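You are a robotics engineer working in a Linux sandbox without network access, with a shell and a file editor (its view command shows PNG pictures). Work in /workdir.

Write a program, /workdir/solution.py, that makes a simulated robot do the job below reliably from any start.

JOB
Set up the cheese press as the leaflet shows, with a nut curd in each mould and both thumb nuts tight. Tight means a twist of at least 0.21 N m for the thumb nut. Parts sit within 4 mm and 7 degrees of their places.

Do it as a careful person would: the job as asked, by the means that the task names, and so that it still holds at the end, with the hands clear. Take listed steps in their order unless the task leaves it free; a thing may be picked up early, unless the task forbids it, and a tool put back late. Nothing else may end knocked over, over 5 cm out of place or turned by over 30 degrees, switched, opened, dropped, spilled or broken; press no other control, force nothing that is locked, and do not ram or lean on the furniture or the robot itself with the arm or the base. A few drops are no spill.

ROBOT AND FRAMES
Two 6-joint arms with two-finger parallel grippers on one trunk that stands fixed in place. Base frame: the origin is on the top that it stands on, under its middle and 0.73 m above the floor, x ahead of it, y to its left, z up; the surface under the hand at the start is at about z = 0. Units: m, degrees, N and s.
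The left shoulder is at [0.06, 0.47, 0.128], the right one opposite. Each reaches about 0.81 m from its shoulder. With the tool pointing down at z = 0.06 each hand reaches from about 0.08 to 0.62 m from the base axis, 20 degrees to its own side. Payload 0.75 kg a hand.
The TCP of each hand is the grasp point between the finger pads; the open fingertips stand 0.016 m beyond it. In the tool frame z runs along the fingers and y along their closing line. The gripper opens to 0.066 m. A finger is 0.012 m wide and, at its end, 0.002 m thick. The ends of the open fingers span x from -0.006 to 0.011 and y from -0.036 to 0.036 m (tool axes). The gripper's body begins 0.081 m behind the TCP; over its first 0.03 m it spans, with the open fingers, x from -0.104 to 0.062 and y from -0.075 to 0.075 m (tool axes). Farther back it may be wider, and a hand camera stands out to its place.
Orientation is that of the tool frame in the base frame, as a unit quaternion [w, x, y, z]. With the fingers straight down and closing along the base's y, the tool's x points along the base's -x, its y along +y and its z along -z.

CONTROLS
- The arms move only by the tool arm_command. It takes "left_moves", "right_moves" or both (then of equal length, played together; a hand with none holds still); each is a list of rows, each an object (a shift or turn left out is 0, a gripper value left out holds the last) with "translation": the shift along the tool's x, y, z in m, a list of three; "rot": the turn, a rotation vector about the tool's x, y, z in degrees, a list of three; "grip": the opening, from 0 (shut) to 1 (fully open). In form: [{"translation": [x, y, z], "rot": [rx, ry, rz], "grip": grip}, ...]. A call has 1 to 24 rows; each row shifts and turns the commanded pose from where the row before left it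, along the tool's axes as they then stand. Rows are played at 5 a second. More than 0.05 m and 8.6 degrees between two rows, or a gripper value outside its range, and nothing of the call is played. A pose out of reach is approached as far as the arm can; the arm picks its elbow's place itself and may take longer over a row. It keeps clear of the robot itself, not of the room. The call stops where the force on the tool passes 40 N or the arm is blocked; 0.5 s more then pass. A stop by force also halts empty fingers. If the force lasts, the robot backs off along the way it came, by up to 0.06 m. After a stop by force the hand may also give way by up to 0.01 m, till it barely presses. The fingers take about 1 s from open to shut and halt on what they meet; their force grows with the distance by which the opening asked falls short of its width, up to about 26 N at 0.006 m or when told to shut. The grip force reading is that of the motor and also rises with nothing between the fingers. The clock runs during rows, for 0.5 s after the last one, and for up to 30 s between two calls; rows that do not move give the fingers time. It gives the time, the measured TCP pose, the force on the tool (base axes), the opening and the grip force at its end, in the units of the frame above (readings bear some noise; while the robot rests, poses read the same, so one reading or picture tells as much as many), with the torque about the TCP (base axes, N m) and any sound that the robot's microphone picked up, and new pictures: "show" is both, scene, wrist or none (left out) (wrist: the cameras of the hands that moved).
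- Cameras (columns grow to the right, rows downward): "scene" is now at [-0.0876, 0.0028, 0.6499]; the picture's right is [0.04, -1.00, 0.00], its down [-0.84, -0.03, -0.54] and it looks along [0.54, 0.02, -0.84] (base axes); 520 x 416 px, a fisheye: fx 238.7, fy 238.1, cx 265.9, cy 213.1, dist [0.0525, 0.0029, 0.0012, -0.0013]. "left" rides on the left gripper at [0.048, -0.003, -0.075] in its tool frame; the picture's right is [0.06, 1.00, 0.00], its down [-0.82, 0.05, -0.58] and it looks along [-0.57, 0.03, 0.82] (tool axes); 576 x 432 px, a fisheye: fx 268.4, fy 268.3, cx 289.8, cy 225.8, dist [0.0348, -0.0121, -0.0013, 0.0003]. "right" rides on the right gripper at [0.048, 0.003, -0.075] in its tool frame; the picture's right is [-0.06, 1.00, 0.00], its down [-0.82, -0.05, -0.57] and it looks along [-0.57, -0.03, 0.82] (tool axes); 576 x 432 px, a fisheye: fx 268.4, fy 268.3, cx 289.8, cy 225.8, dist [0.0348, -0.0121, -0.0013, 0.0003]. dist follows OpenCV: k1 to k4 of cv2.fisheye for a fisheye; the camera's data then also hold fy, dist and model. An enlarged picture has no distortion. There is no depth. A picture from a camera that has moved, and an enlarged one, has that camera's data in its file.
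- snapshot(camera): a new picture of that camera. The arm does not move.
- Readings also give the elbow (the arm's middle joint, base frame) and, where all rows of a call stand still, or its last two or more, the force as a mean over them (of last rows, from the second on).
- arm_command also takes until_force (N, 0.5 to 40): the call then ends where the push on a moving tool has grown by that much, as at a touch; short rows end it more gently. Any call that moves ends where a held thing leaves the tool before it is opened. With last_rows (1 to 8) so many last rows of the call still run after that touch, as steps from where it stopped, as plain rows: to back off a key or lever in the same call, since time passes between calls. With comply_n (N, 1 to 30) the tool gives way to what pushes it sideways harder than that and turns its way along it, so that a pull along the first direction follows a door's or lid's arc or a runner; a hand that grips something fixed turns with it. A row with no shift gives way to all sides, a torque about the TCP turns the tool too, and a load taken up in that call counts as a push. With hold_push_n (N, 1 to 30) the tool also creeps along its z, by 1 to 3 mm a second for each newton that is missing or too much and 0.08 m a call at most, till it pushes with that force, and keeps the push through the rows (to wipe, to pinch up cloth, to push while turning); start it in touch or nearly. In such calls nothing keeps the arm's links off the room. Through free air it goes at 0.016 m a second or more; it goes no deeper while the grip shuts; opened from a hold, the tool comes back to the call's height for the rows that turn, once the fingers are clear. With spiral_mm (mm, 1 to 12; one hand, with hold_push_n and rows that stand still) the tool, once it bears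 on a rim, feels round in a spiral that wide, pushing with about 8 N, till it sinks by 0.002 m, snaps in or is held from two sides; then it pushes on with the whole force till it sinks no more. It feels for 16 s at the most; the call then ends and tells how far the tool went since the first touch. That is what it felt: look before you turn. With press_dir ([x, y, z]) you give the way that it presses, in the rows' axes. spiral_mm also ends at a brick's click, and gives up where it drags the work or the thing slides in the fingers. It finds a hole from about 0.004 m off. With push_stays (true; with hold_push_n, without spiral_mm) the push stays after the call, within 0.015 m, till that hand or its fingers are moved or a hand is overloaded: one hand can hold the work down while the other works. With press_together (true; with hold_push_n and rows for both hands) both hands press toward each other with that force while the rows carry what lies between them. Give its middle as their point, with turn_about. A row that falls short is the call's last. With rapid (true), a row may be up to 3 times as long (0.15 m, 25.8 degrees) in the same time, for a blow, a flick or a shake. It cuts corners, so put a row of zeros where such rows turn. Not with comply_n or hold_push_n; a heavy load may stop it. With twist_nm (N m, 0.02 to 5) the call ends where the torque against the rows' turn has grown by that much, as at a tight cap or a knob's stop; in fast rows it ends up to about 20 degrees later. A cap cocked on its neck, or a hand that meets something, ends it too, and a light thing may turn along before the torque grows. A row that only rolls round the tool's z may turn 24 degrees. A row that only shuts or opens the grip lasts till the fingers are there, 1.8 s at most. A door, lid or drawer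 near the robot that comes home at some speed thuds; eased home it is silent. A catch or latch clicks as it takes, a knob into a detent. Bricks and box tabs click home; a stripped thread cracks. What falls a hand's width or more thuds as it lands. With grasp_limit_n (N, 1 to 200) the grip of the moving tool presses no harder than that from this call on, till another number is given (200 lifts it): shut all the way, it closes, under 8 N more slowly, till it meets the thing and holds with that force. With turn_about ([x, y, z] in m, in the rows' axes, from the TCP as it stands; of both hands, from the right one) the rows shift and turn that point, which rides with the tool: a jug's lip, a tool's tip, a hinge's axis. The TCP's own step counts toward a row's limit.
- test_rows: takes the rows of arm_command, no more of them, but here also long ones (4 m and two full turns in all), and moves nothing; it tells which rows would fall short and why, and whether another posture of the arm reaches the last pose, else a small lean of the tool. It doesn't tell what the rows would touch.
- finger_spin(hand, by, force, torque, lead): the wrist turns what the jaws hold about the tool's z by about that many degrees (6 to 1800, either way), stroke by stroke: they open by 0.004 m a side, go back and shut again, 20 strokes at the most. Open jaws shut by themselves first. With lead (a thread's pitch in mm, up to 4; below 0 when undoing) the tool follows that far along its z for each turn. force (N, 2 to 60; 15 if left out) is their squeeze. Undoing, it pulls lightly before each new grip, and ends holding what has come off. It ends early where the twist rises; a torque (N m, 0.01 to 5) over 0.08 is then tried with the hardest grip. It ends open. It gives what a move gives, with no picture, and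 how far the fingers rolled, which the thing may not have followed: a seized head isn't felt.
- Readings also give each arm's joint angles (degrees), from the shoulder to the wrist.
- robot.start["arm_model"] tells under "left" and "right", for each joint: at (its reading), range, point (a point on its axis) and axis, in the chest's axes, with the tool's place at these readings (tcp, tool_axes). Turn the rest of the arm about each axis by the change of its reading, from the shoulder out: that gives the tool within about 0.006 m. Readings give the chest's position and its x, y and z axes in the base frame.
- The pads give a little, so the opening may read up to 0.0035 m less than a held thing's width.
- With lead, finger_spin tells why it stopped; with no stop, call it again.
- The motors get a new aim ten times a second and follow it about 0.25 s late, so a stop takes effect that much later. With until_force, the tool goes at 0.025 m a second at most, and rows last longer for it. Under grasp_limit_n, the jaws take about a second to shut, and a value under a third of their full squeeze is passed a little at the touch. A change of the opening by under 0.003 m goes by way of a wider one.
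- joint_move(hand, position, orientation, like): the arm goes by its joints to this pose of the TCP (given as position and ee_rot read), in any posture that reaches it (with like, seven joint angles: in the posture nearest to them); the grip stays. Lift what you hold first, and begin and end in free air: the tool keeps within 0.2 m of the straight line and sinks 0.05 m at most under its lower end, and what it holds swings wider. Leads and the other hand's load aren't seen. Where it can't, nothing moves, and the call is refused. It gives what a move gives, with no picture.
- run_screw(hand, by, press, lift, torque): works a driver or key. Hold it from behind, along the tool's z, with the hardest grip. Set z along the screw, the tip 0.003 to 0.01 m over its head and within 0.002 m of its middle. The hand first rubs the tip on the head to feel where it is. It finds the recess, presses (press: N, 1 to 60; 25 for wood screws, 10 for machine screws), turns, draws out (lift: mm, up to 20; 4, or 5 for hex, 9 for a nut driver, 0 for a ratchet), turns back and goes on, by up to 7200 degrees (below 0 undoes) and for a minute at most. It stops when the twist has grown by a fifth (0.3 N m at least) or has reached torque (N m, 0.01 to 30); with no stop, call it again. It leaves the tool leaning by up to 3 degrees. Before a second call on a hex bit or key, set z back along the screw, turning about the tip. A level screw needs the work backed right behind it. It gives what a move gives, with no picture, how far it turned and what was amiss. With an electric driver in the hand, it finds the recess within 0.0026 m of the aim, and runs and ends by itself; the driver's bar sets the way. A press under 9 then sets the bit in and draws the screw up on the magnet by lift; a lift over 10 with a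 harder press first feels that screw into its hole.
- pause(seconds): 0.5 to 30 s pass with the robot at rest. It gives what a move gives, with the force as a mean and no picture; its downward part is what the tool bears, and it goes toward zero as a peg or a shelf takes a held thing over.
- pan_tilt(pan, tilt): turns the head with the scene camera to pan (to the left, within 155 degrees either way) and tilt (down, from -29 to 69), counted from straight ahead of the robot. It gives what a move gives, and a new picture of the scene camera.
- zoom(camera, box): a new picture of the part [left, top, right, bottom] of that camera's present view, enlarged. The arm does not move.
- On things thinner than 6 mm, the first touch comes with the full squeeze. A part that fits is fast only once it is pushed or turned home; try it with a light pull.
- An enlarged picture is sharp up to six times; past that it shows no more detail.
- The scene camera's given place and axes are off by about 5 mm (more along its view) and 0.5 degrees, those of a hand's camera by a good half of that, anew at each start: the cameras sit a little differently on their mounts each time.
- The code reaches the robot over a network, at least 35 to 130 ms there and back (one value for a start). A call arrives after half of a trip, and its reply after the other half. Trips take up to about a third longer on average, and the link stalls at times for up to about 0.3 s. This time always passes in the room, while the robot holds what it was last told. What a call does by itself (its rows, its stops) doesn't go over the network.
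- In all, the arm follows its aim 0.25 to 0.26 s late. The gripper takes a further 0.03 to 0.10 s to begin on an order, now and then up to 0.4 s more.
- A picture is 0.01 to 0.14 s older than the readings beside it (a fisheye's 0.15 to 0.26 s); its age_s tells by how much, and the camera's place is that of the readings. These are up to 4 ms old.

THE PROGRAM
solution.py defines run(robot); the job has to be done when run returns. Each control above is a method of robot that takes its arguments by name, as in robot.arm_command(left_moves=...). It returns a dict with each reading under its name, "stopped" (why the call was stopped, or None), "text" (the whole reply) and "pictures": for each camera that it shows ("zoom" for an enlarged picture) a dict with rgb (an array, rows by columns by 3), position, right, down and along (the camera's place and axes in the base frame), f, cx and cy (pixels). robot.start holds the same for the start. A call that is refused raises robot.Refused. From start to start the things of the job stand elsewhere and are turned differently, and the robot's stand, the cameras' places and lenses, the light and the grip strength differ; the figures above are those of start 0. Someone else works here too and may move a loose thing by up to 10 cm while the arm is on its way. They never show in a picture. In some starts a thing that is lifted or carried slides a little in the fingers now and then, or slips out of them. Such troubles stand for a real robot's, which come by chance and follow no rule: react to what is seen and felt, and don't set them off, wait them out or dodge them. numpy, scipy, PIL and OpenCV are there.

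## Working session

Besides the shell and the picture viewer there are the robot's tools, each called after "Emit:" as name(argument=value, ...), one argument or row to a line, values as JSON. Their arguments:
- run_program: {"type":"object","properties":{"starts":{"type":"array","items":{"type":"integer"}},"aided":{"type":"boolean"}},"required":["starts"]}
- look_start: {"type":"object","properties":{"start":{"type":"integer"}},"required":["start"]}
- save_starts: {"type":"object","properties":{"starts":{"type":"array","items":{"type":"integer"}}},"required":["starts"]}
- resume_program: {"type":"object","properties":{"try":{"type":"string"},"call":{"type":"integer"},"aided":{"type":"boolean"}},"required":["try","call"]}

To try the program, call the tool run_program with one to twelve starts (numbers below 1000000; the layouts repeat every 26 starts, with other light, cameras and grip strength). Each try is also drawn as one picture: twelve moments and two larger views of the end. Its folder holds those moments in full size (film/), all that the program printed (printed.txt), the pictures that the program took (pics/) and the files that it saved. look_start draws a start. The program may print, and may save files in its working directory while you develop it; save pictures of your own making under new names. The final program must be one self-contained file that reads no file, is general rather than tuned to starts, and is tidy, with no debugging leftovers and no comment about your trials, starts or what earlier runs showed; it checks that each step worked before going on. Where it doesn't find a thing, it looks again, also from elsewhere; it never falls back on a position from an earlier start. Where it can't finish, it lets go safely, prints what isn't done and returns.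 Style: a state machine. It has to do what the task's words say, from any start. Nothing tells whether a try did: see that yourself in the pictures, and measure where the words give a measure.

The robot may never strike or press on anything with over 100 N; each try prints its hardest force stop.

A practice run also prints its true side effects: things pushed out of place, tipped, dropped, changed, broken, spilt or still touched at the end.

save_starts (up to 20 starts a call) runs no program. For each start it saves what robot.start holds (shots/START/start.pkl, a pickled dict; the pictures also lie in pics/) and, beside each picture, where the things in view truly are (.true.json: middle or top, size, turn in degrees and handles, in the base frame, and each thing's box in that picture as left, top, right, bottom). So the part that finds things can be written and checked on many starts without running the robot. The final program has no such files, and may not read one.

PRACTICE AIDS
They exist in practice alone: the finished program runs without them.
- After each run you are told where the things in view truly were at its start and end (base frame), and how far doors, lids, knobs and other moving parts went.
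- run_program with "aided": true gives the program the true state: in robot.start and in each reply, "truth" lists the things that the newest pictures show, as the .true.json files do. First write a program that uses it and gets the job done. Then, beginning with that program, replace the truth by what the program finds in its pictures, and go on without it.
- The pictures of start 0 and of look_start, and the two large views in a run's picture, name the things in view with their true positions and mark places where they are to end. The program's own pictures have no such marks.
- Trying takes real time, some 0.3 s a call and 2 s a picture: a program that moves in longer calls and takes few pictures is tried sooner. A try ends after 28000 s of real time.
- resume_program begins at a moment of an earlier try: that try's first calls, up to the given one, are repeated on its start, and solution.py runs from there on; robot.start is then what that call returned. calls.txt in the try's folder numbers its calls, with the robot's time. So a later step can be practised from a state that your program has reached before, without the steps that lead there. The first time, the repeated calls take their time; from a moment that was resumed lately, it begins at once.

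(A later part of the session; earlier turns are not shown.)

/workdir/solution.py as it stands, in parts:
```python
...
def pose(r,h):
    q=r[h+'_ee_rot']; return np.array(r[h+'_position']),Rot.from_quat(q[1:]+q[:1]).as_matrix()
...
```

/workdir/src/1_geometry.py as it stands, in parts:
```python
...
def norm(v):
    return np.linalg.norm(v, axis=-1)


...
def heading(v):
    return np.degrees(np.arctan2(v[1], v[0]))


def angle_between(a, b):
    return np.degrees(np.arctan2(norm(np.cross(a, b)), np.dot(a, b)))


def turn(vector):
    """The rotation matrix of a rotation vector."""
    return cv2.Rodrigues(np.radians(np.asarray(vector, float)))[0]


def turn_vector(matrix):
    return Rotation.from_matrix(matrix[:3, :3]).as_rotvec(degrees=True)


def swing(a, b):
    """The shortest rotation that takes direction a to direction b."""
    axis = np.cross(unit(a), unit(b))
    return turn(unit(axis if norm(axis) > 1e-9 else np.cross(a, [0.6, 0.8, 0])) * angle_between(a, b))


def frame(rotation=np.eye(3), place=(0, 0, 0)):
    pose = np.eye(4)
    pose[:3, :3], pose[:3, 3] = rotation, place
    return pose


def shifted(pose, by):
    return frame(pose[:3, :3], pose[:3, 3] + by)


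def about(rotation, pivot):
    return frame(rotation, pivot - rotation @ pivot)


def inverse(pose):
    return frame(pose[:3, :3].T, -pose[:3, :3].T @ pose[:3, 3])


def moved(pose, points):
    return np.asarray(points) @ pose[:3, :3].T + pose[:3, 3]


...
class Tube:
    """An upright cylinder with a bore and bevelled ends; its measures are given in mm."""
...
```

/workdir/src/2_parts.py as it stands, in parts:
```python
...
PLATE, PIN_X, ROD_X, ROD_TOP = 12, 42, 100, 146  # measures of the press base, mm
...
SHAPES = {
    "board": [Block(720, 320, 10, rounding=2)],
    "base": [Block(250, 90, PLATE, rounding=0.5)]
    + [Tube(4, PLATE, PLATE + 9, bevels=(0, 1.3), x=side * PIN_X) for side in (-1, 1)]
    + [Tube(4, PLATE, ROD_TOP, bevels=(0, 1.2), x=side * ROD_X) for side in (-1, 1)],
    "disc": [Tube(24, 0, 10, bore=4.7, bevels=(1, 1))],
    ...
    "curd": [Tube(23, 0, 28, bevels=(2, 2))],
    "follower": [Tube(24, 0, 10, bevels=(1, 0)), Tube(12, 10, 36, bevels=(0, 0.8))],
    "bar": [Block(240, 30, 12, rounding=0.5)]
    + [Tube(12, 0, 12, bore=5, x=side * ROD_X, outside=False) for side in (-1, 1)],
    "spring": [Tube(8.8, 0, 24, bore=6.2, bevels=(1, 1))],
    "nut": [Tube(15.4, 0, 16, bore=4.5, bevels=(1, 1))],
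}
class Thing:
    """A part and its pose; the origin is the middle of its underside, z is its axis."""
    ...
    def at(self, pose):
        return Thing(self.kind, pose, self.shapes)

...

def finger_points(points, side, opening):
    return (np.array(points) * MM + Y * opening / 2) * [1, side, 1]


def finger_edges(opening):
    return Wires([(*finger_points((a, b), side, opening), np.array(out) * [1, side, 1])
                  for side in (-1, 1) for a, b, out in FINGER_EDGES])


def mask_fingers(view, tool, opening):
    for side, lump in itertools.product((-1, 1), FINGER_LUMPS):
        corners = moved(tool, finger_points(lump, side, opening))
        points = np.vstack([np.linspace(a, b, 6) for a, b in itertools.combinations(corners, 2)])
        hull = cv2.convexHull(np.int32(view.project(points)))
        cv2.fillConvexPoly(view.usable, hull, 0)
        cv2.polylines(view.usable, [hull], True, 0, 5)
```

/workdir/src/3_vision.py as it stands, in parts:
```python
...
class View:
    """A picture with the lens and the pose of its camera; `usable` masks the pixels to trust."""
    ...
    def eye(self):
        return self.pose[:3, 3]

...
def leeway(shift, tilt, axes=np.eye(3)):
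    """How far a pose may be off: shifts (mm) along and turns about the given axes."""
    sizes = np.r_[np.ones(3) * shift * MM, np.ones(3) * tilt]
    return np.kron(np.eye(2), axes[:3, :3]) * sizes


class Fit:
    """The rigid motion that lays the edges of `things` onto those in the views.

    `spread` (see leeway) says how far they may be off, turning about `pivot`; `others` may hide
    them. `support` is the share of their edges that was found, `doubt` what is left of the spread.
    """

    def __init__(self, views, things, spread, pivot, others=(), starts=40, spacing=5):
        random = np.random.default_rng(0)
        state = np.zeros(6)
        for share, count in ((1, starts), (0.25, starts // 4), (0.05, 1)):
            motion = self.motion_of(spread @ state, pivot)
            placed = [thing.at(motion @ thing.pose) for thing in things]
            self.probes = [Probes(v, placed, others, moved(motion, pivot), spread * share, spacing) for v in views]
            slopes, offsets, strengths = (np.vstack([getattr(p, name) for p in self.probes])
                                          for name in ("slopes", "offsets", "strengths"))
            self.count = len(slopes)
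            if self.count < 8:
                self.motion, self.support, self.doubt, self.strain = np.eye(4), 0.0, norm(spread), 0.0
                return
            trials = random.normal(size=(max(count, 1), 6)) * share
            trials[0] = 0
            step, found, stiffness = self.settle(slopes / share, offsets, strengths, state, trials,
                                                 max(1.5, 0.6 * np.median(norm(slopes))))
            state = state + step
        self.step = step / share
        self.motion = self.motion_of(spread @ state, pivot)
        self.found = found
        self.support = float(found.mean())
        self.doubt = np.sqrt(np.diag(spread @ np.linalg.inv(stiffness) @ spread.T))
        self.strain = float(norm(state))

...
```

View /workdir/v/a.png

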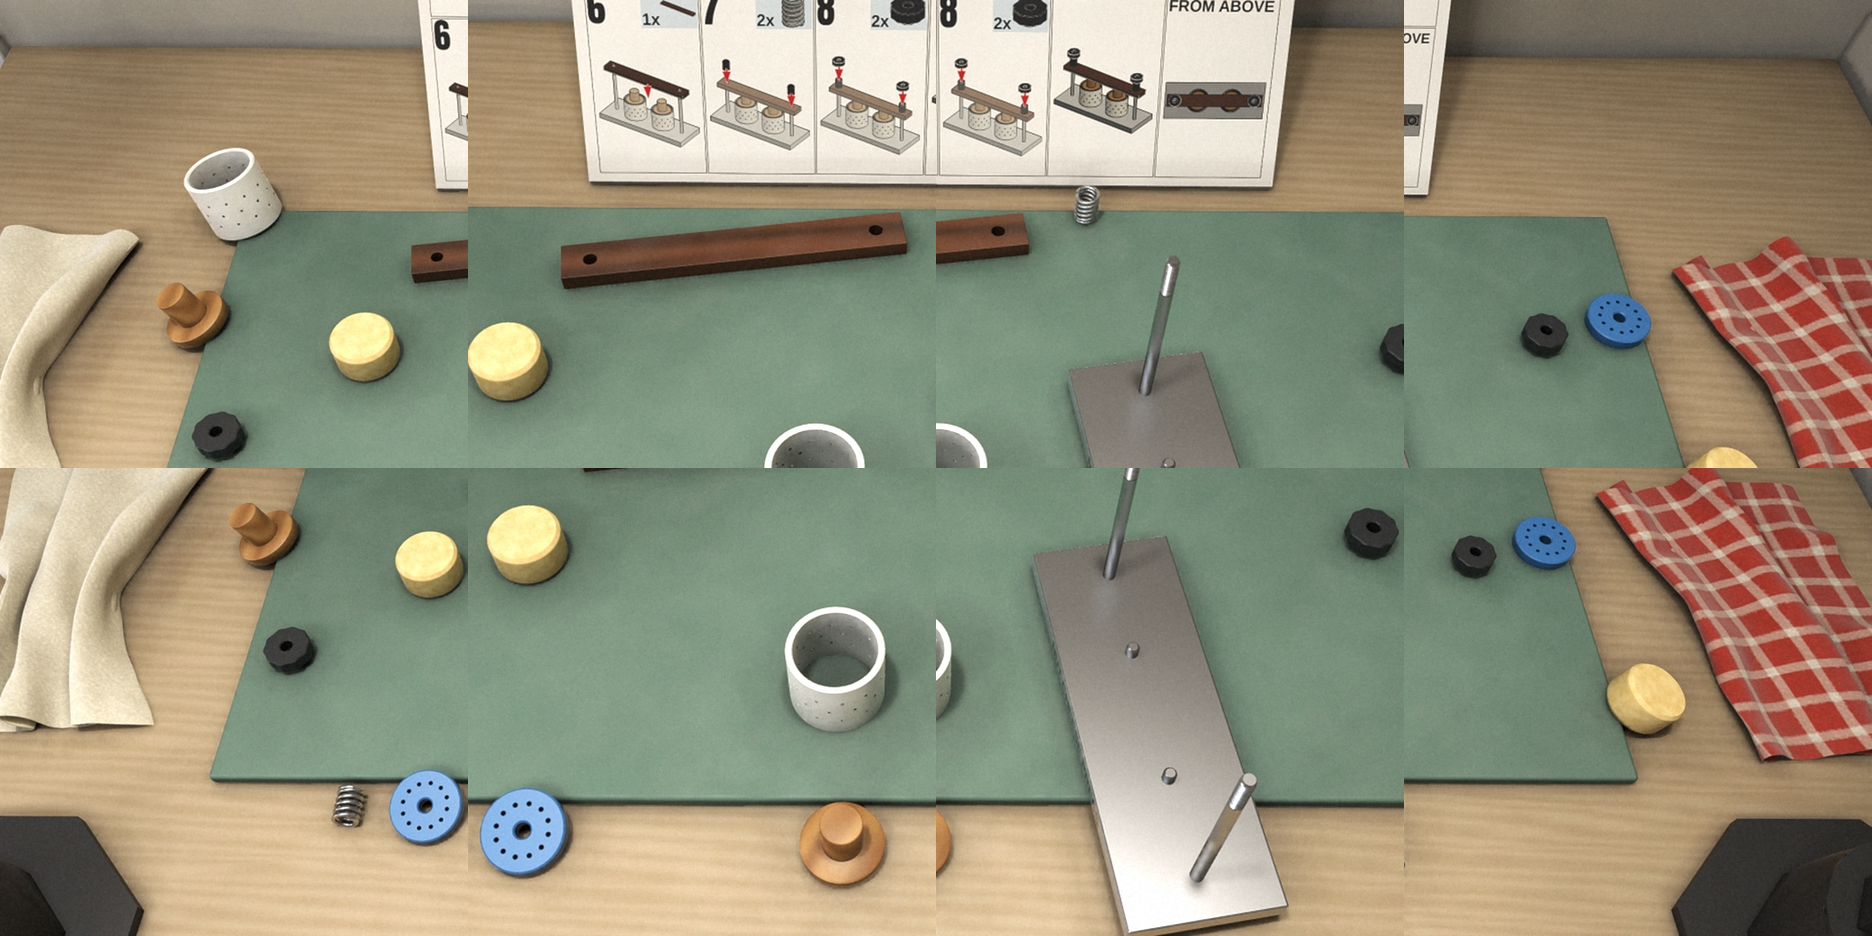

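View /workdir/v/b.png

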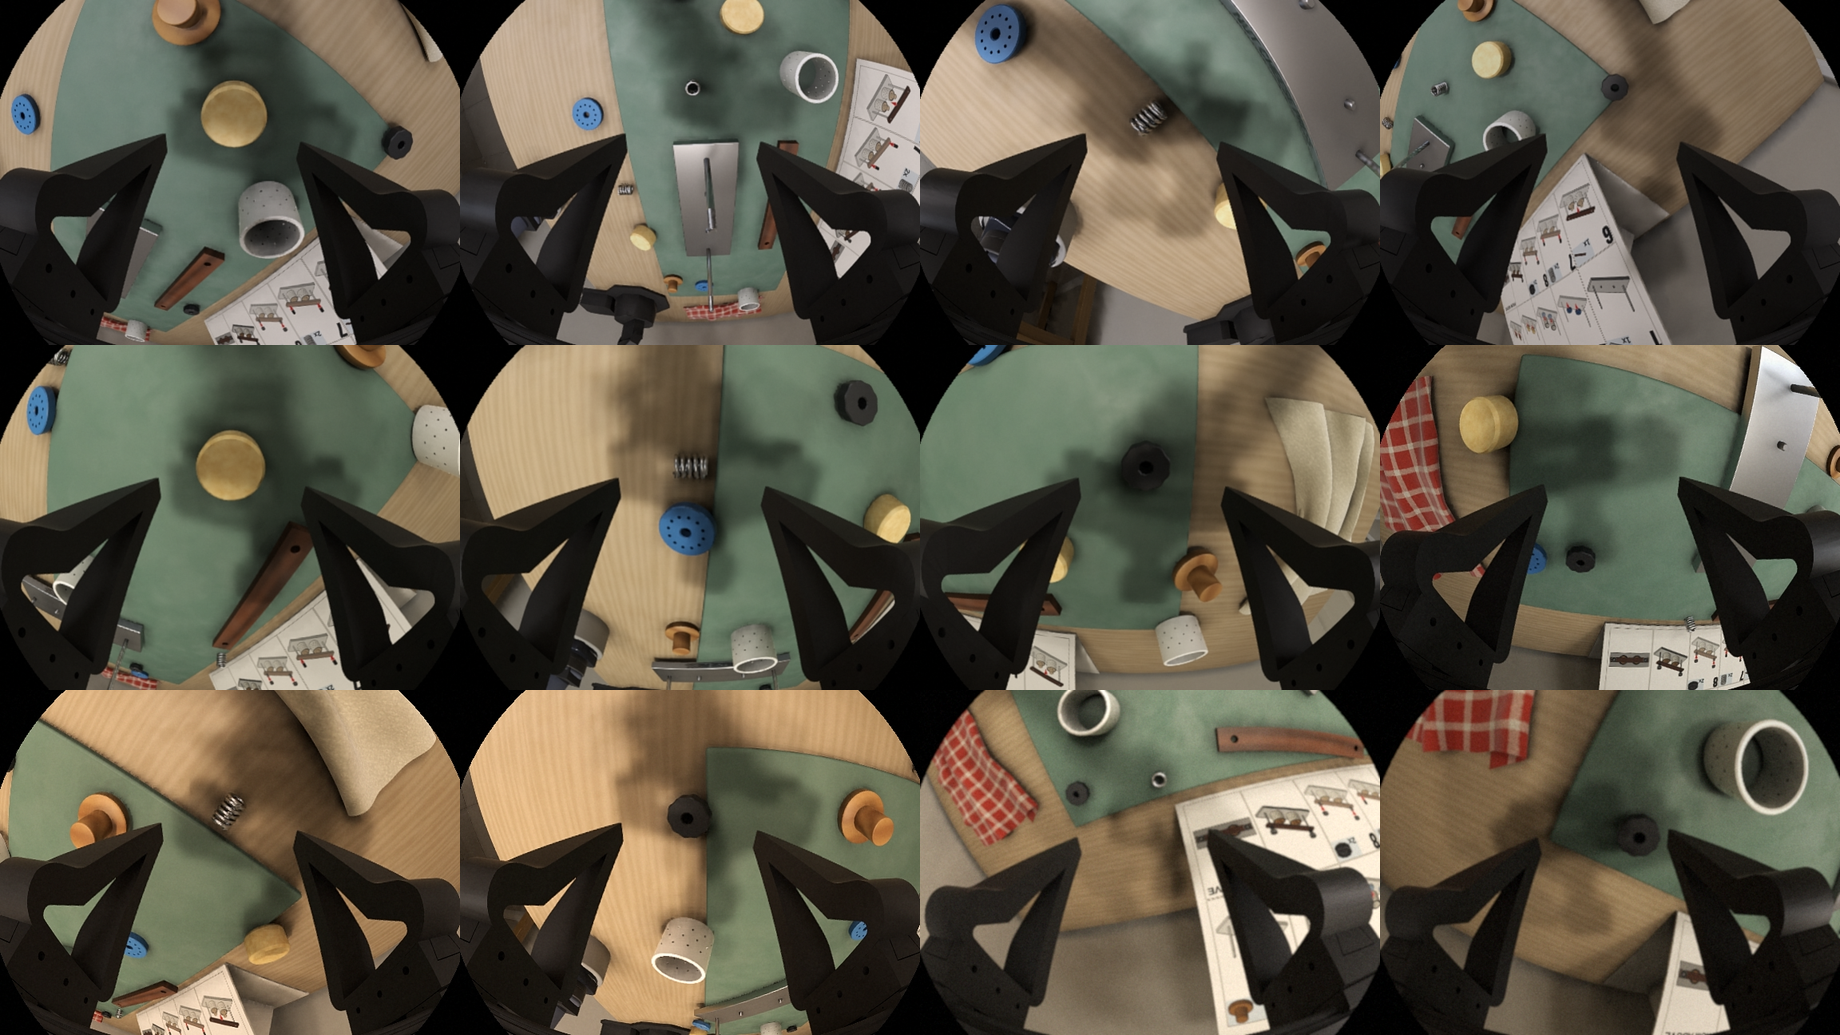

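```bash
cd /workdir && df -h . | tail -1; du -sh runs; ls runs/005_start3 runs/005_start3/pics | head -30; head -12 runs/005_start3/calls.txt | cut -c1-200; python3 -c "
import pickle
s=pickle.load(open('shots/3/start.pkl','rb'))
print(s['arm_model'])
print({k:v for k,v in s['pictures']['left'].items() if k!='rgb'})
print([k for k in s])
T,L=pickle.load(open('runs/005_start3/log.pkl','rb'))
for t in T: print(t)
print(L[-1][4]['text'] if L[-1][4] else '')
"
```

```text
/dev/vda        252G  2.3G   79G   3% /
393M	runs
runs/005_start3:
calls.txt
film
film.png
log.pkl
pics
printed.txt
solution.py

runs/005_start3/pics:
000_left.json
000_left.png
000_right.json
000_right.png
000_scene.json
000_scene.png
006_scene.json
006_scene.png
007_zoom.json
007_zoom.png
008_zoom.json
008_zoom.png
009_zoom.json
009_zoom.png
010_zoom.json
010_zoom.png
011_zoom.json
011_zoom.png
012_zoom.json
012_zoom.png
1 1.0 s joint_move
2 2.0 s joint_move
3 6.0 s arm_command
4 10.6 s arm_command
5 11.9 s pan_tilt
6 12.0 s zoom
7 12.2 s zoom
8 12.3 s zoom
9 12.5 s zoom
10 12.6 s zoom
11 12.7 s zoom
12 12.9 s zoom
{'left': {'at': [39.13, 1.59, 0.0, 81.61, -0.07, 97.38, 38.97], 'range': [[-175.0, 175.0], [-104.0, 70.0], [0.0, 0.0], [2.0, 178.0], [-175.0, 175.0], [-105.0, 126.0], [-175.0, 175.0]], 'point': [[0.06, 0.47, -0.048], [0.06, 0.47, 0.0], [0.06, 0.47, 0.0], [0.1126, 0.4272, 0.2983], [0.2667, 0.3019, 0.322], [0.3437, 0.2392, 0.3338], [0.343, 0.24, 0.2291]], 'axis': [[0.0, 0.0, -1.0], [0.631, 0.7758, 0.0], [0.0, 0.0, 0.0], [0.631, 0.7758, 0.0], [-0.7703, 0.6266, -0.1184], [0.6309, 0.7759, 0.0012], [0.0071, -0.0074, 0.9999]], 'slides': [False, False, False, False, False, False, False], 'tcp': [0.3424, 0.2407, 0.1341], 'tool_axes': [[-1.0, 0.0017, 0.0063], [0.0017, 1.0, 0.0074], [-0.0063, 0.0074, -1.0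]]}, 'right': {'at': [53.95, 28.5, 0.0, 49.31, 0.01, 103.07, 53.8], 'range': [[-175.0, 175.0], [-104.0, 70.0], [0.0, 0.0], [2.0, 178.0], [-175.0, 175.0], [-105.0, 126.0], [-175.0, 175.0]], 'point': [[0.06, -0.47, -0.048], [0.06, -0.47, 0.0], [0.06, -0.47, 0.0], [0.175, -0.312, 0.2353], [0.2901, -0.1539, 0.2775], [0.3476, -0.0749, 0.2986], [0.3466, -0.0762, 0.1939]], 'axis': [[0.0, 0.0, 1.0], [-0.8085, 0.5885, 0.0], [0.0, 0.0, 0.0], [-0.8085, 0.5885, 0.0], [0.5752, 0.7903, 0.2111], [-0.8085, 0.5884, 0.0002], [-0.0092, -0.0123, -0.9999]], 'slides': [False, False, False, False, False, False, False], 'tcp': [0.3458, -0.0773, 0.0989], 'tool_axes': [[-1.0, -0.0019, 0.0085], [-0.002, 0.9999, -0.0123], [-0.0084, -0.0123, -0.9999]]}}
{'position': array([0.2957, 0.2371, 0.3373]), 'right': array([-0.0559,  0.9985,  0.0075]), 'down': array([0.8208, 0.0417, 0.5698]), 'along': array([ 0.5685,  0.038 , -0.8218]), 'f': 268.4, 'cx': 289.8, 'cy': 225.8, 'fy': 268.3, 'dist': array([ 0.0348, -0.0121, -0.0013,  0.0003]), 'model': 'fisheye', 'age_s': 0.16}
['stopped', 'text', 'clock', 'left_position', 'left_ee_rot', 'left_wrist_force', 'left_torque', 'left_width', 'left_finger_force', 'left_joint angles', 'left_elbow', 'right_position', 'right_ee_rot', 'right_wrist_force', 'right_torque', 'right_width', 'right_finger_force', 'right_joint angles', 'right_elbow', 'chest position', 'chest axes', 'head pan, tilt', 'pictures', 'arm_model']
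{'name': 'press base', 'centre': [0.238, -0.126, 0.082], 'size': [0.25, 0.09, 0.146], 'yaw': -170.0, 'tilt': 1, 'foot_top_z': [0.007, 0.157]}
{'name': 'drain disc', 'centre': [0.17, 0.196, 0.01], 'size': [0.048, 0.048, 0.01], 'yaw': 22.0, 'tilt': 14, 'foot_top_z': [-0.002, 0.023]}
{'name': 'drain disc', 'centre': [0.394, -0.349, 0.015], 'size': [0.048, 0.048, 0.01], 'yaw': 82.0, 'tilt': 0, 'foot_top_z': [0.01, 0.02]}
{'name': 'cheese mould', 'centre': [0.507, 0.353, 0.031], 'size': [0.058, 0.058, 0.05], 'yaw': -165.0, 'tilt': 13, 'foot_top_z': [-0.003, 0.064]}
{'name': 'cheese mould', 'centre': [0.262, 0.021, 0.035], 'size': [0.058, 0.058, 0.05], 'yaw': -171.0, 'tilt': 0, 'foot_top_z': [0.01, 0.06]}
{'name': 'nut curd', 'centre': [0.36, 0.223, 0.024], 'size': [0.046, 0.046, 0.028], 'yaw': 135.0, 'tilt': 0, 'foot_top_z': [0.01, 0.038]}
{'name': 'nut curd', 'centre': [0.249, -0.387, 0.02], 'size': [0.046, 0.046, 0.028], 'yaw': 81.0, 'tilt': 17, 'foot_top_z': [-0.002, 0.041]}
{'name': 'wooden follower', 'centre': [0.394, 0.364, 0.024], 'size': [0.048, 0.048, 0.036], 'yaw': 175.0, 'tilt': 19, 'foot_top_z': [-0.001, 0.05]}
{'name': 'wooden follower', 'centre': [0.165, 0.016, 0.018], 'size': [0.048, 0.048, 0.036], 'yaw': 149.0, 'tilt': 0, 'foot_top_z': [0.0, 0.036]}
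{'name': 'press spring', 'centre': [0.171, 0.25, 0.008], 'size': [0.018, 0.018, 0.024], 'yaw': -90.0, 'tilt': 90, 'foot_top_z': [-0.003, 0.02]}
{'name': 'press spring', 'centre': [0.502, -0.08, 0.022], 'size': [0.018, 0.018, 0.024], 'yaw': 76.0, 'tilt': 0, 'foot_top_z': [0.01, 0.034]}
{'name': 'cross bar', 'centre': [0.463, 0.083, 0.016], 'size': [0.24, 0.03, 0.012], 'yaw': 98.0, 'tilt': 0, 'foot_top_z': [0.01, 0.022]}
{'name': 'thumb nut', 'centre': [0.286, 0.314, 0.018], 'size': [0.032, 0.032, 0.016], 'yaw': -92.0, 'tilt': 0, 'foot_top_z': [0.01, 0.026]}
{'name': 'thumb nut', 'centre': [0.377, -0.287, 0.018], 'size': [0.032, 0.032, 0.016], 'yaw': -122.0, 'tilt': 0, 'foot_top_z': [0.01, 0.026]}
{'name': 'green prep board', 'centre': [0.35, -0.01, 0.005], 'size': [0.72, 0.32, 0.01], 'yaw': -90.0, 'tilt': 0, 'foot_top_z': [0.0, 0.01]}
{'name': 'leaflet', 'centre': [0.635, -0.012, 0.133], 'size': [0.42, 0.193, 0.265], 'yaw': -90.0, 'tilt': 0, 'foot_top_z': [0.0, 0.265]}
clock: 148.1
left_position: [0.2472, 0.676, 0.2459]
left_ee_rot: [-0.004, -0.005, 1.0, -0.001]
left_wrist_force: [-0.8, -0.4, 0.1]
left_torque: [0.0, 0.02, -0.01]
left_width: 0.0661
left_finger_force: 0.0
left_joint angles: [-47.5, -14.9, 0.0, 102.5, -0.3, 92.9, -47.0]
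left_elbow: [0.0471, 0.455, 0.4329]
right_position: [0.1857, 0.0483, 0.2109]
right_ee_rot: [0.005, 0.807, -0.59, 0.001]
right_wrist_force: [-1.9, -6.2, -1.6]
right_torque: [0.16, -0.05, -0.02]
right_width: 0.0661
right_finger_force: 0.1
right_joint angles: [76.3, 48.7, 0.0, 15.9, 0.2, 116.0, -31.4]
right_elbow: [0.123, -0.2131, 0.281]
right hand out of reach, approached as far as the arm can: row 12 (row 12: the arm is stretched; short by 0.008 m and 2.0 degrees)
right joints allow a turn about the tool's z of: [200.0, -140.0]
chest position: [-0.0001, -0.0, 0.1279]
chest axes: [[1.0, 0.0, 0.0], [0.0, 1.0, 0.0], [0.0, 0.0, 1.0]]
head pan, tilt: [-0.1, 56.9]
stops so far: 1, the hardest at 40 N
```

```bash
cd /workdir && python3 - <<'E'
import re
p='src/2_parts.py'; s=open(p).read()
s=s.replace('Tube(4, PLATE, PLATE + 9, bevels=(0, 1.3), x=side * PIN_X)','Tube(3.8, PLATE, PLATE + 8, bevels=(0, 1), x=side * PIN_X)')
s=s.replace('bore=5, x=side * ROD_X','bore=4.5, x=side * ROD_X').replace('Tube(24, 0, 10, bevels=(1, 0))','Tube(24.2, 0, 10, bevels=(1, 0))')
s=s.replace('Tube(8.8, 0, 24, bore=6.2','Tube(8.3, 0, 24, bore=6.5').replace('Tube(15.4, 0, 16, bore=4.5','Tube(15.7, 0, 16, bore=4.4')
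s=s.replace('''def finger_points(''','''# Boxes round the gripper, as low and high corner in mm: those of a finger, and those of its body.
FINGER_BOXES = [((-3, 0, 10), (10, 5, 16)), ((-7, 0, 0), (12, 10, 10)), ((-13, 1, -15), (15, 16, 0)),
                ((-18, 3, -30), (18, 23, -15)), ((-29, 4, -81), (31, 29, -30))]
BODY_BOXES = [((-22, -75, -111), (22, 75, -81)), ((20, -24, -130), (75, 24, -73)),
              ((-106, -28, -150), (-20, 28, -96)), ((-35, -35, -235), (35, 35, -111))]


def finger_points(''',1).replace(''')]]


# Boxes''',''')]]
# Boxes''')
s=s.replace('''def mask_fingers(''','''def gripper_boxes(opening):
    fingers = [np.sort(finger_points(FINGER_BOXES, side, opening), axis=1) for side in (-1, 1)]
    return np.vstack([*fingers, np.array(BODY_BOXES) * MM])


def mask_fingers(''',1)
open(p,'w').write(s)
p='src/3_vision.py'; s=open(p).read()
s=s.replace("self.motion, self.support, self.doubt, self.strain = np.eye(4), 0.0, norm(spread), 0.0","self.motion, self.support, self.variance, self.strain = np.eye(4), 0.0, spread @ spread.T, 0.0")
s=s.replace("self.doubt = np.sqrt(np.diag(spread @ np.linalg.inv(stiffness) @ spread.T))","self.variance = spread @ np.linalg.inv(stiffness) @ spread.T").replace("`doubt` what","`variance` what")
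s=s.replace("        self.step = step / share\n","")
open(p,'w').write(s)
E
cat > src/5_arm.py <<'E'
# ---------------------------------------------------------------- the arms

UPPER_ARM, FOREARM, HAND, CRANK = 0.3059, 0.3, 0.1997, 11.24
WIDEST = 66 * MM
DOWN = np.diag([-1.0, 1.0, -1.0])
JOINT_LIMITS = np.array([(-150, -65, 21, -85, 20, -165), (150, 67, 157, 85, 121, 165)])


class Setback(Exception):
    """A step did not work; the message says what was seen or felt."""


class Arm:
    """One arm: its kinematics, the errors of its readings, its moves and its camera.

    `read` is the tool's pose as the motors tell it, `tool` where it truly is on the map, `aim` the
    commanded joint angles, and `held` the part between the fingers, with its pose in the tool frame.
    """

    def __init__(self, robot, side):
        self.robot, self.side = robot, side
        self.shoulder = np.add(robot.start["arm_model"][side]["point"][1], robot.start["chest position"])
        self.errors, self.variance = np.zeros(24), np.eye(24)
        self.held = self.mount = None
        self.take_in(robot.start)
        self.aim = self.seen_at = self.joints

    def take_in(self, reply):
        w, x, y, z = reply[self.side + "_ee_rot"]
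        self.read = frame(Rotation.from_quat([x, y, z, w]).as_matrix(), reply[self.side + "_position"])
        self.joints = self.joints_of(self.read)
        self.opening = reply[self.side + "_width"]
        self.reply = reply

    # Kinematics

    def joints_of(self, pose):
        wrist = moved(pose, -HAND * Z) - self.shoulder
        bend = np.arccos(np.clip((wrist @ wrist - UPPER_ARM ** 2 - FOREARM ** 2) / (2 * UPPER_ARM * FOREARM), -1, 1))
        lift = np.arctan2(norm(wrist[:2]), wrist[2]) - np.arctan2(FOREARM * np.sin(bend), UPPER_ARM + FOREARM * np.cos(bend))
        waist, lift, bend = heading(wrist), np.degrees(lift), np.degrees(bend)
        rest = (turn(Z * waist) @ turn(Y * (lift + bend))).T @ pose[:3, :3]
        return np.array([waist, lift - CRANK, bend + CRANK, heading(rest[:, 2]), angle_between(Z, rest[:, 2]),
                         heading(rest[2] * [-1, 1, 1])])

    def links(self, joints):
        """The tool's pose, and each joint's axis and a point on it."""
        waist = turn(Z * joints[0])
        forearm = waist @ turn(Y * (joints[1] + joints[2]))
        hand = forearm @ turn(Z * joints[3]) @ turn(Y * joints[4])
        elbow = self.shoulder + UPPER_ARM * waist @ turn(Y * (joints[1] + CRANK)) @ Z
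        wrist = elbow + FOREARM * forearm @ Z
        return (frame(hand @ turn(Z * joints[5]), wrist + HAND * hand @ Z),
                np.array([Z, waist @ Y, waist @ Y, forearm @ Z, hand @ Y, hand @ Z]),
                np.array([self.shoulder, self.shoulder, elbow, wrist, wrist, wrist]))

    def pose_of(self, joints):
        return self.links(joints)[0]

    def spare(self, pose):
        """How far the joints stay from their limits at a true pose; below zero it is out of reach."""
        joints = self.joints_of(self.read_for(pose))
        return min((joints - JOINT_LIMITS[0]).min(), (JOINT_LIMITS[1] - joints).min())

    # The errors of the readings: an offset of each joint, of the tool and of the map, and a rest
    # that holds near the posture of the last picture. A Kalman filter learns them.

    def nearness(self, joints):
        return np.exp(-(norm((joints - self.seen_at) * [1, 1, 1, 1, 1, 0.4]) / 40) ** 2)

    def effects(self, read):
        joints = self.joints_of(read)
        _, axes, points = self.links(joints)
        by_joints = np.hstack([np.radians(np.cross(axes, read[:3, 3] - points)), axes]).T
        return np.hstack([by_joints * [0.8, 0.6, 0.8, 2.5, 2, 2.5], leeway(0.7, 0.3, read), leeway(2.5, 0.3),
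                          leeway(0.8, 0.25) * self.nearness(joints)])

    def true_of(self, read):
        error = self.effects(read) @ self.errors
        return frame(turn(error[3:]) @ read[:3, :3], read[:3, 3] + error[:3])

    def read_for(self, pose):
        read = pose
        for _ in range(3):
            error = self.effects(read) @ self.errors
            read = frame(turn(-error[3:]) @ pose[:3, :3], pose[:3, 3] - error[:3])
        return read

    @property
    def tool(self):
        return self.true_of(self.read)

    @property
    def load(self):
        """The held part where it is on the map, in a list that is empty if there is none."""
        return [self.held.at(self.tool @ self.held.pose)] if self.held else []

    # The camera

    def picture(self):
        view = View(self.robot.snapshot(camera=self.side)["pictures"][self.side])
        if self.mount is None:
            fingers = Thing("fingers", self.read, [finger_edges(self.opening)])
            fit = Fit([view], [fingers], leeway(3, 0.1), view.eye)
            if fit.support < 0.6:
                raise Setback(f"the {self.side} camera does not show its fingers clearly")
            self.mount = inverse(fit.motion @ self.read) @ view.pose
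        view.pose = self.tool @ self.mount
        mask_fingers(view, self.tool, self.opening)
        return view

    def look(self, things):
        """Takes a picture and learns from the known things in it where the hand truly is."""
        view = self.picture()
        fading = np.r_[np.ones(18), np.full(6, 0.9 * self.nearness(self.joints))]
        self.errors, self.seen_at = self.errors * fading, self.joints
        self.variance = self.variance * np.outer(fading, fading) + np.diag(1 - fading ** 2)
        effects = self.effects(self.read)
        expected = effects @ self.variance @ effects.T
        view.pose, place = self.tool @ self.mount, self.tool[:3, 3]
        fit = Fit([view], things, 1.5 * np.linalg.cholesky(expected), place, self.load, starts=60, spacing=7)
        view.support = fit.support
        if fit.support > 0.35:
            change = np.r_[moved(fit.motion, place) - place, turn_vector(fit.motion)]
            gain = self.variance @ effects.T @ np.linalg.inv(expected + 9 * fit.variance)
            self.errors = self.errors + gain @ change
            self.variance = self.variance - gain @ effects @ self.variance
            view.pose = self.tool @ self.mount
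        return view

    # Moves. Friction holds each joint back until its aim is ahead by a certain angle, so the aim
    # leads by that angle in the direction in which the joint is to turn.

    def leads(self, joints):
        reach = norm((self.pose_of(joints)[:3, 3] - self.shoulder)[:2])
        return (np.array([-0.15, -0.8 - 3.7 * reach, -0.85, -0.1, -0.1, -0.3]),
                np.array([0.15, -0.1, -0.1, 0.1, 0.1, 0.3]))

    def command(self, rows, **options):
        self.take_in(self.robot.arm_command(**{self.side + "_moves": rows}, **options))
        if self.reply["stopped"] or "out of reach" in self.reply["text"]:
            self.aim = self.joints
            raise Setback(f"the {self.side} arm stopped: {self.reply['stopped'] or 'out of reach'}")

    def play(self, path, free=True):
        """Moves through a list of joint angles; `free` tells that nothing is touched at its end."""
        rows, before, lead = [], self.joints, self.aim - self.joints
        run = np.zeros(6)
        for joints in path:
            step = np.where(np.abs(joints - before) > 0.03, joints - before, 0)
            run = np.where(step * run < 0, step, run + step)
            low, high = self.leads(joints)
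            lead = np.where(step > 0, np.maximum(lead, high), np.where(step < 0, np.minimum(lead, low), lead))
            lead = np.where(np.abs(run) > 1, np.clip(lead, low, high), lead)
            change = inverse(self.pose_of(self.aim)) @ self.pose_of(joints + lead)
            count = 1 + int(max(norm(change[:3, 3]) / 0.048, norm(turn_vector(change)) / 8.4))
            for index in range(count):
                rows.append({"translation": (turn(-turn_vector(change) * index / count) @ change[:3, 3] / count).tolist(),
                             "rot": (turn_vector(change) / count).tolist()})
            before, self.aim = before + step, joints + lead
        rows.append({})
        for first in range(0, len(rows), 24):
            self.command(rows[first:first + 24])
        if free:
            self.aim = np.where(np.abs(run) > 1, self.joints + lead, self.aim)

    def go(self, poses, pace=25 * MM, free=True):
        """Moves in straight lines through true poses, at most `pace` a row, easing in at the end."""
        path, start = [], self.read
        for goal in map(self.read_for, poses):
            shift, spin = goal[:3, 3] - start[:3, 3], turn_vector(goal @ inverse(start))
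            count = 1 + int(max(norm(shift), norm(spin) * 3.2 * MM) / pace)
            path += [self.joints_of(frame(turn(spin * share) @ start[:3, :3], start[:3, 3] + shift * share))
                     for share in np.arange(1, count + 1) / count]
            start = goal
        last = path[-2] if len(path) > 1 else self.joints
        self.play([*path[:-1], *(last + share * (path[-1] - last) for share in (0.6, 0.9, 1))], free)

    def come_down_to(self, pose):
        self.go([shifted(pose, 8 * MM * Z), pose], pace=10 * MM)

    def trim(self, point, goal, yaw=0.0):
        """Swings the wrist so that a point of the tool frame comes over `goal`, and turns it by `yaw`."""
        wrist, place = moved(self.tool, -HAND * Z), moved(self.tool, point)
        change = swing(turn(Z * yaw) @ (place - wrist), np.r_[goal[:2], place[2]] - wrist) @ turn(Z * yaw)
        joints = self.joints_of(self.read @ inverse(self.tool) @ about(change, wrist) @ self.tool)
        self.play([joints])

    def grip(self, opening, **options):
        self.command([{"grip": float(np.clip(opening / WIDEST, 0, 1))}, {}], **options)


E
cat > build.py <<'E'
import sys,glob
src=''.join(open(f).read() for f in sorted(glob.glob('/workdir/src/[1-9]_*.py')))
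src=src.rstrip('\n')+'\n'
for f in sys.argv[1:]: src+='\n\n'+open(f).read()
open('/workdir/solution.py','w').write(src)
compile(src,'solution.py','exec')
print(len(src.splitlines()),'lines')
E
cat > exp/e1.py <<'E'
import pickle
np.set_printoptions(precision=2,suppress=True,linewidth=200)
def truth_things(T):
    out=[]
    bd=[t for t in T if 'board' in t['name']]
    for t in T:
        k=t['name'].split()[-1]
        if k not in SHAPES: continue
        R=turn(Z*t['yaw']); c=np.array(t['centre'])
        if t['tilt']>3 and bd:
            b=bd[0]; l=turn(Z*b['yaw']).T@(c-b['centre']); i=np.argmax(np.abs(l[:2])-[.36,.16]); o=turn(Z*b['yaw'])[:,i]*np.sign(l[i])
            R=turn(np.cross(Z,o)*t['tilt'])
        th=Thing(k,frame(R)); th.pose[:3,3]=c-R[:,2]*th.height/2; th.t=t; out.append(th)
    return out
def run(robot):
    F=open('log.txt','w')
    def P(*a): print(*a,file=F,flush=True)
    W=truth_things(robot.start['truth'])
    A=[Arm(robot,s) for s in('left','right')]
    for a in A:
        v=a.look(W); P(a.side,v.support,a.mount[:3,3]*1000)
        a.go([frame(DOWN,[.3,a.shoulder[1]*.9,.25])])
    rng=np.random.default_rng(1)
    for a in A:
        s=np.sign(a.shoulder[1])
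        for i in range(5):
            r=rng.uniform(.3,.52); an=rng.uniform(20,70)
            g=frame(turn(Z*(rng.uniform(-60,60)-s*an))@DOWN,[.06+r*np.cos(np.radians(an)),s*(.47-r*np.sin(np.radians(an))),.19])
            def pr(t):
                P('%-6s'%t,(a.tool-g)[:3,3]*1000,turn_vector(a.tool@inverse(g)),'qerr',a.joints-a.joints_of(a.read_for(g)),'lead',a.aim-a.joints)
            a.go([shifted(g,Z*.015),g]); P('---',a.side,round(r,2)); pr('go')
            v=a.look(W); pr('%.2f'%v.support)
            a.come_down_to(g); pr('down')
            for k in range(3):
                a.trim(np.zeros(3),g[:3,3],-turn_vector(a.tool@inverse(g))[2]); pr('trim')
            v=a.look(W); pr('%.2f'%v.support)
            for k in range(2):
                g=shifted(g,-Z*.003); a.go([shifted(a.tool,-Z*.003)],pace=.002,free=False); pr('sink')
        a.go([frame(DOWN,[.3,a.shoulder[1]*.9,.25])])
E
python3 build.py exp/e1.py
```

```text
697 lines
```

Emit:
run_program(
  starts=[3,10],
  aided=true,
)

```text
start 3: the program ran to its end; ended at 131 s after 96 calls; force stops 0; side effects: none; picture: runs/008_start3/film.png
truly, at the start (base frame, m): press base middle [0.238, -0.126, 0.082], turned -170.0 degrees; drain disc middle [0.17, 0.196, 0.01], turned 22.0 degrees; drain disc middle [0.394, -0.349, 0.015], turned 82.0 degrees; cheese mould middle [0.507, 0.353, 0.031], turned -165.0 degrees; cheese mould middle [0.262, 0.021, 0.035], turned -171.0 degrees; nut curd middle [0.36, 0.223, 0.024], turned 135.0 degrees; nut curd middle [0.249, -0.387, 0.02], turned 81.0 degrees; wooden follower middle [0.394, 0.364, 0.024], turned 175.0 degrees; wooden follower middle [0.165, 0.016, 0.018], turned 149.0 degrees; press spring middle [0.171, 0.25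, 0.008], turned -90.0 degrees; press spring middle [0.502, -0.08, 0.022], turned 76.0 degrees; cross bar middle [0.463, 0.083, 0.016], turned 98.0 degrees; thumb nut middle [0.286, 0.314, 0.018], turned -92.0 degrees; thumb nut middle [0.377, -0.287, 0.018], turned -122.0 degrees; green prep board middle [0.35, -0.01, 0.005], turned -90.0 degrees; leaflet middle [0.635, -0.012, 0.133], turned -90.0 degrees
truly, at the end (base frame, m): press base middle [0.238, -0.126, 0.082], turned -170.0 degrees; drain disc middle [0.17, 0.196, 0.01], turned 22.0 degrees; drain disc middle [0.394, -0.349, 0.015], turned 82.0 degrees; cheese mould middle [0.507, 0.353, 0.031], turned -165.0 degrees; cheese mould middle [0.262, 0.021, 0.035], turned -171.0 degrees; nut curd middle [0.36, 0.223, 0.024], turned 135.0 degrees; nut curd middle [0.249, -0.387, 0.02], turned 81.0 degrees; wooden follower middle [0.394, 0.364, 0.024], turned 175.0 degrees; wooden follower middle [0.165, 0.016, 0.018], turned 149.0 degrees; press spring middle [0.171, 0.25, 0.008], turned -90.0 degrees; press spring middle [0.502, -0.08, 0.022], turned 76.0 degrees; cross bar middle [0.463, 0.083, 0.016], turned 98.0 degrees; thumb nut middle [0.286, 0.314, 0.018], turned -92.0 degrees; thumb nut middle [0.377, -0.287, 0.018], turned -122.0 degrees; cream cloth middle [0.357, 0.5, 0.009], its own corners [[0.234, 0.405, 0.001], [0.241, 0.556, 0.001], [0.479, 0.601, 0.001], [0.478, 0.44, 0.001]], 43% lying open; red cloth middle [0.34, -0.514, 0.005], its own corners [[0.475, -0.444, 0.001], [0.468, -0.589, 0.001], [0.217, -0.615, 0.001], [0.21, -0.478, 0.001]], 56% lying open

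start 10: the program ran to its end; ended at 127 s after 96 calls; force stops 0; side effects: none; picture: runs/008_start10/film.png
truly, at the start (base frame, m): press base middle [0.305, -0.01, 0.083], turned -90.0 degrees; drain disc middle [0.399, 0.365, 0.011], turned 128.0 degrees; drain disc middle [0.187, -0.344, 0.014], turned -103.0 degrees; cheese mould middle [0.265, 0.317, 0.035], turned 155.0 degrees; cheese mould middle [0.512, -0.367, 0.031], turned -116.0 degrees; nut curd middle [0.36, 0.216, 0.024], turned 26.0 degrees; nut curd middle [0.262, -0.277, 0.024], turned 18.0 degrees; wooden follower middle [0.437, 0.207, 0.028], turned 170.0 degrees; wooden follower middle [0.369, -0.328, 0.028], turned 62.0 degrees; press spring middle [0.173, -0.018, 0.012], turned -162.0 degrees; press spring middle [0.273, -0.345, 0.022], turned 104.0 degrees; cross bar middle [0.425, -0.01, 0.016], turned -90.0 degrees; thumb nut middle [0.497, 0.183, 0.018], turned 2.0 degrees; thumb nut middle [0.179, -0.117, 0.01], turned 147.0 degrees; green prep board middle [0.35, -0.01, 0.005], turned -90.0 degrees; leaflet middle [0.627, -0.02, 0.133], turned -91.0 degrees
truly, at the end (base frame, m): press base middle [0.305, -0.01, 0.083], turned -90.0 degrees; drain disc middle [0.399, 0.365, 0.011], turned 128.0 degrees; drain disc middle [0.187, -0.344, 0.014], turned -103.0 degrees; cheese mould middle [0.265, 0.317, 0.035], turned 155.0 degrees; cheese mould middle [0.512, -0.367, 0.031], turned -116.0 degrees; nut curd middle [0.36, 0.216, 0.024], turned 26.0 degrees; nut curd middle [0.262, -0.277, 0.024], turned 18.0 degrees; wooden follower middle [0.437, 0.207, 0.028], turned 170.0 degrees; wooden follower middle [0.369, -0.328, 0.028], turned 62.0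 degrees; press spring middle [0.173, -0.018, 0.012], turned -162.0 degrees; press spring middle [0.273, -0.345, 0.022], turned 104.0 degrees; cross bar middle [0.425, -0.01, 0.016], turned -90.0 degrees; thumb nut middle [0.497, 0.183, 0.018], turned 2.0 degrees; thumb nut middle [0.179, -0.117, 0.01], turned 147.0 degrees; red cloth middle [0.34, -0.514, 0.005], its own corners [[0.475, -0.444, 0.001], [0.468, -0.589, 0.001], [0.217, -0.615, 0.001], [0.21, -0.478, 0.001]], 56% lying open; cream cloth middle [0.357, 0.5, 0.009], its own corners [[0.234, 0.405, 0.001], [0.241, 0.556, 0.001], [0.479, 0.601, 0.001], [0.478, 0.44, 0.001]], 43% lying open
```

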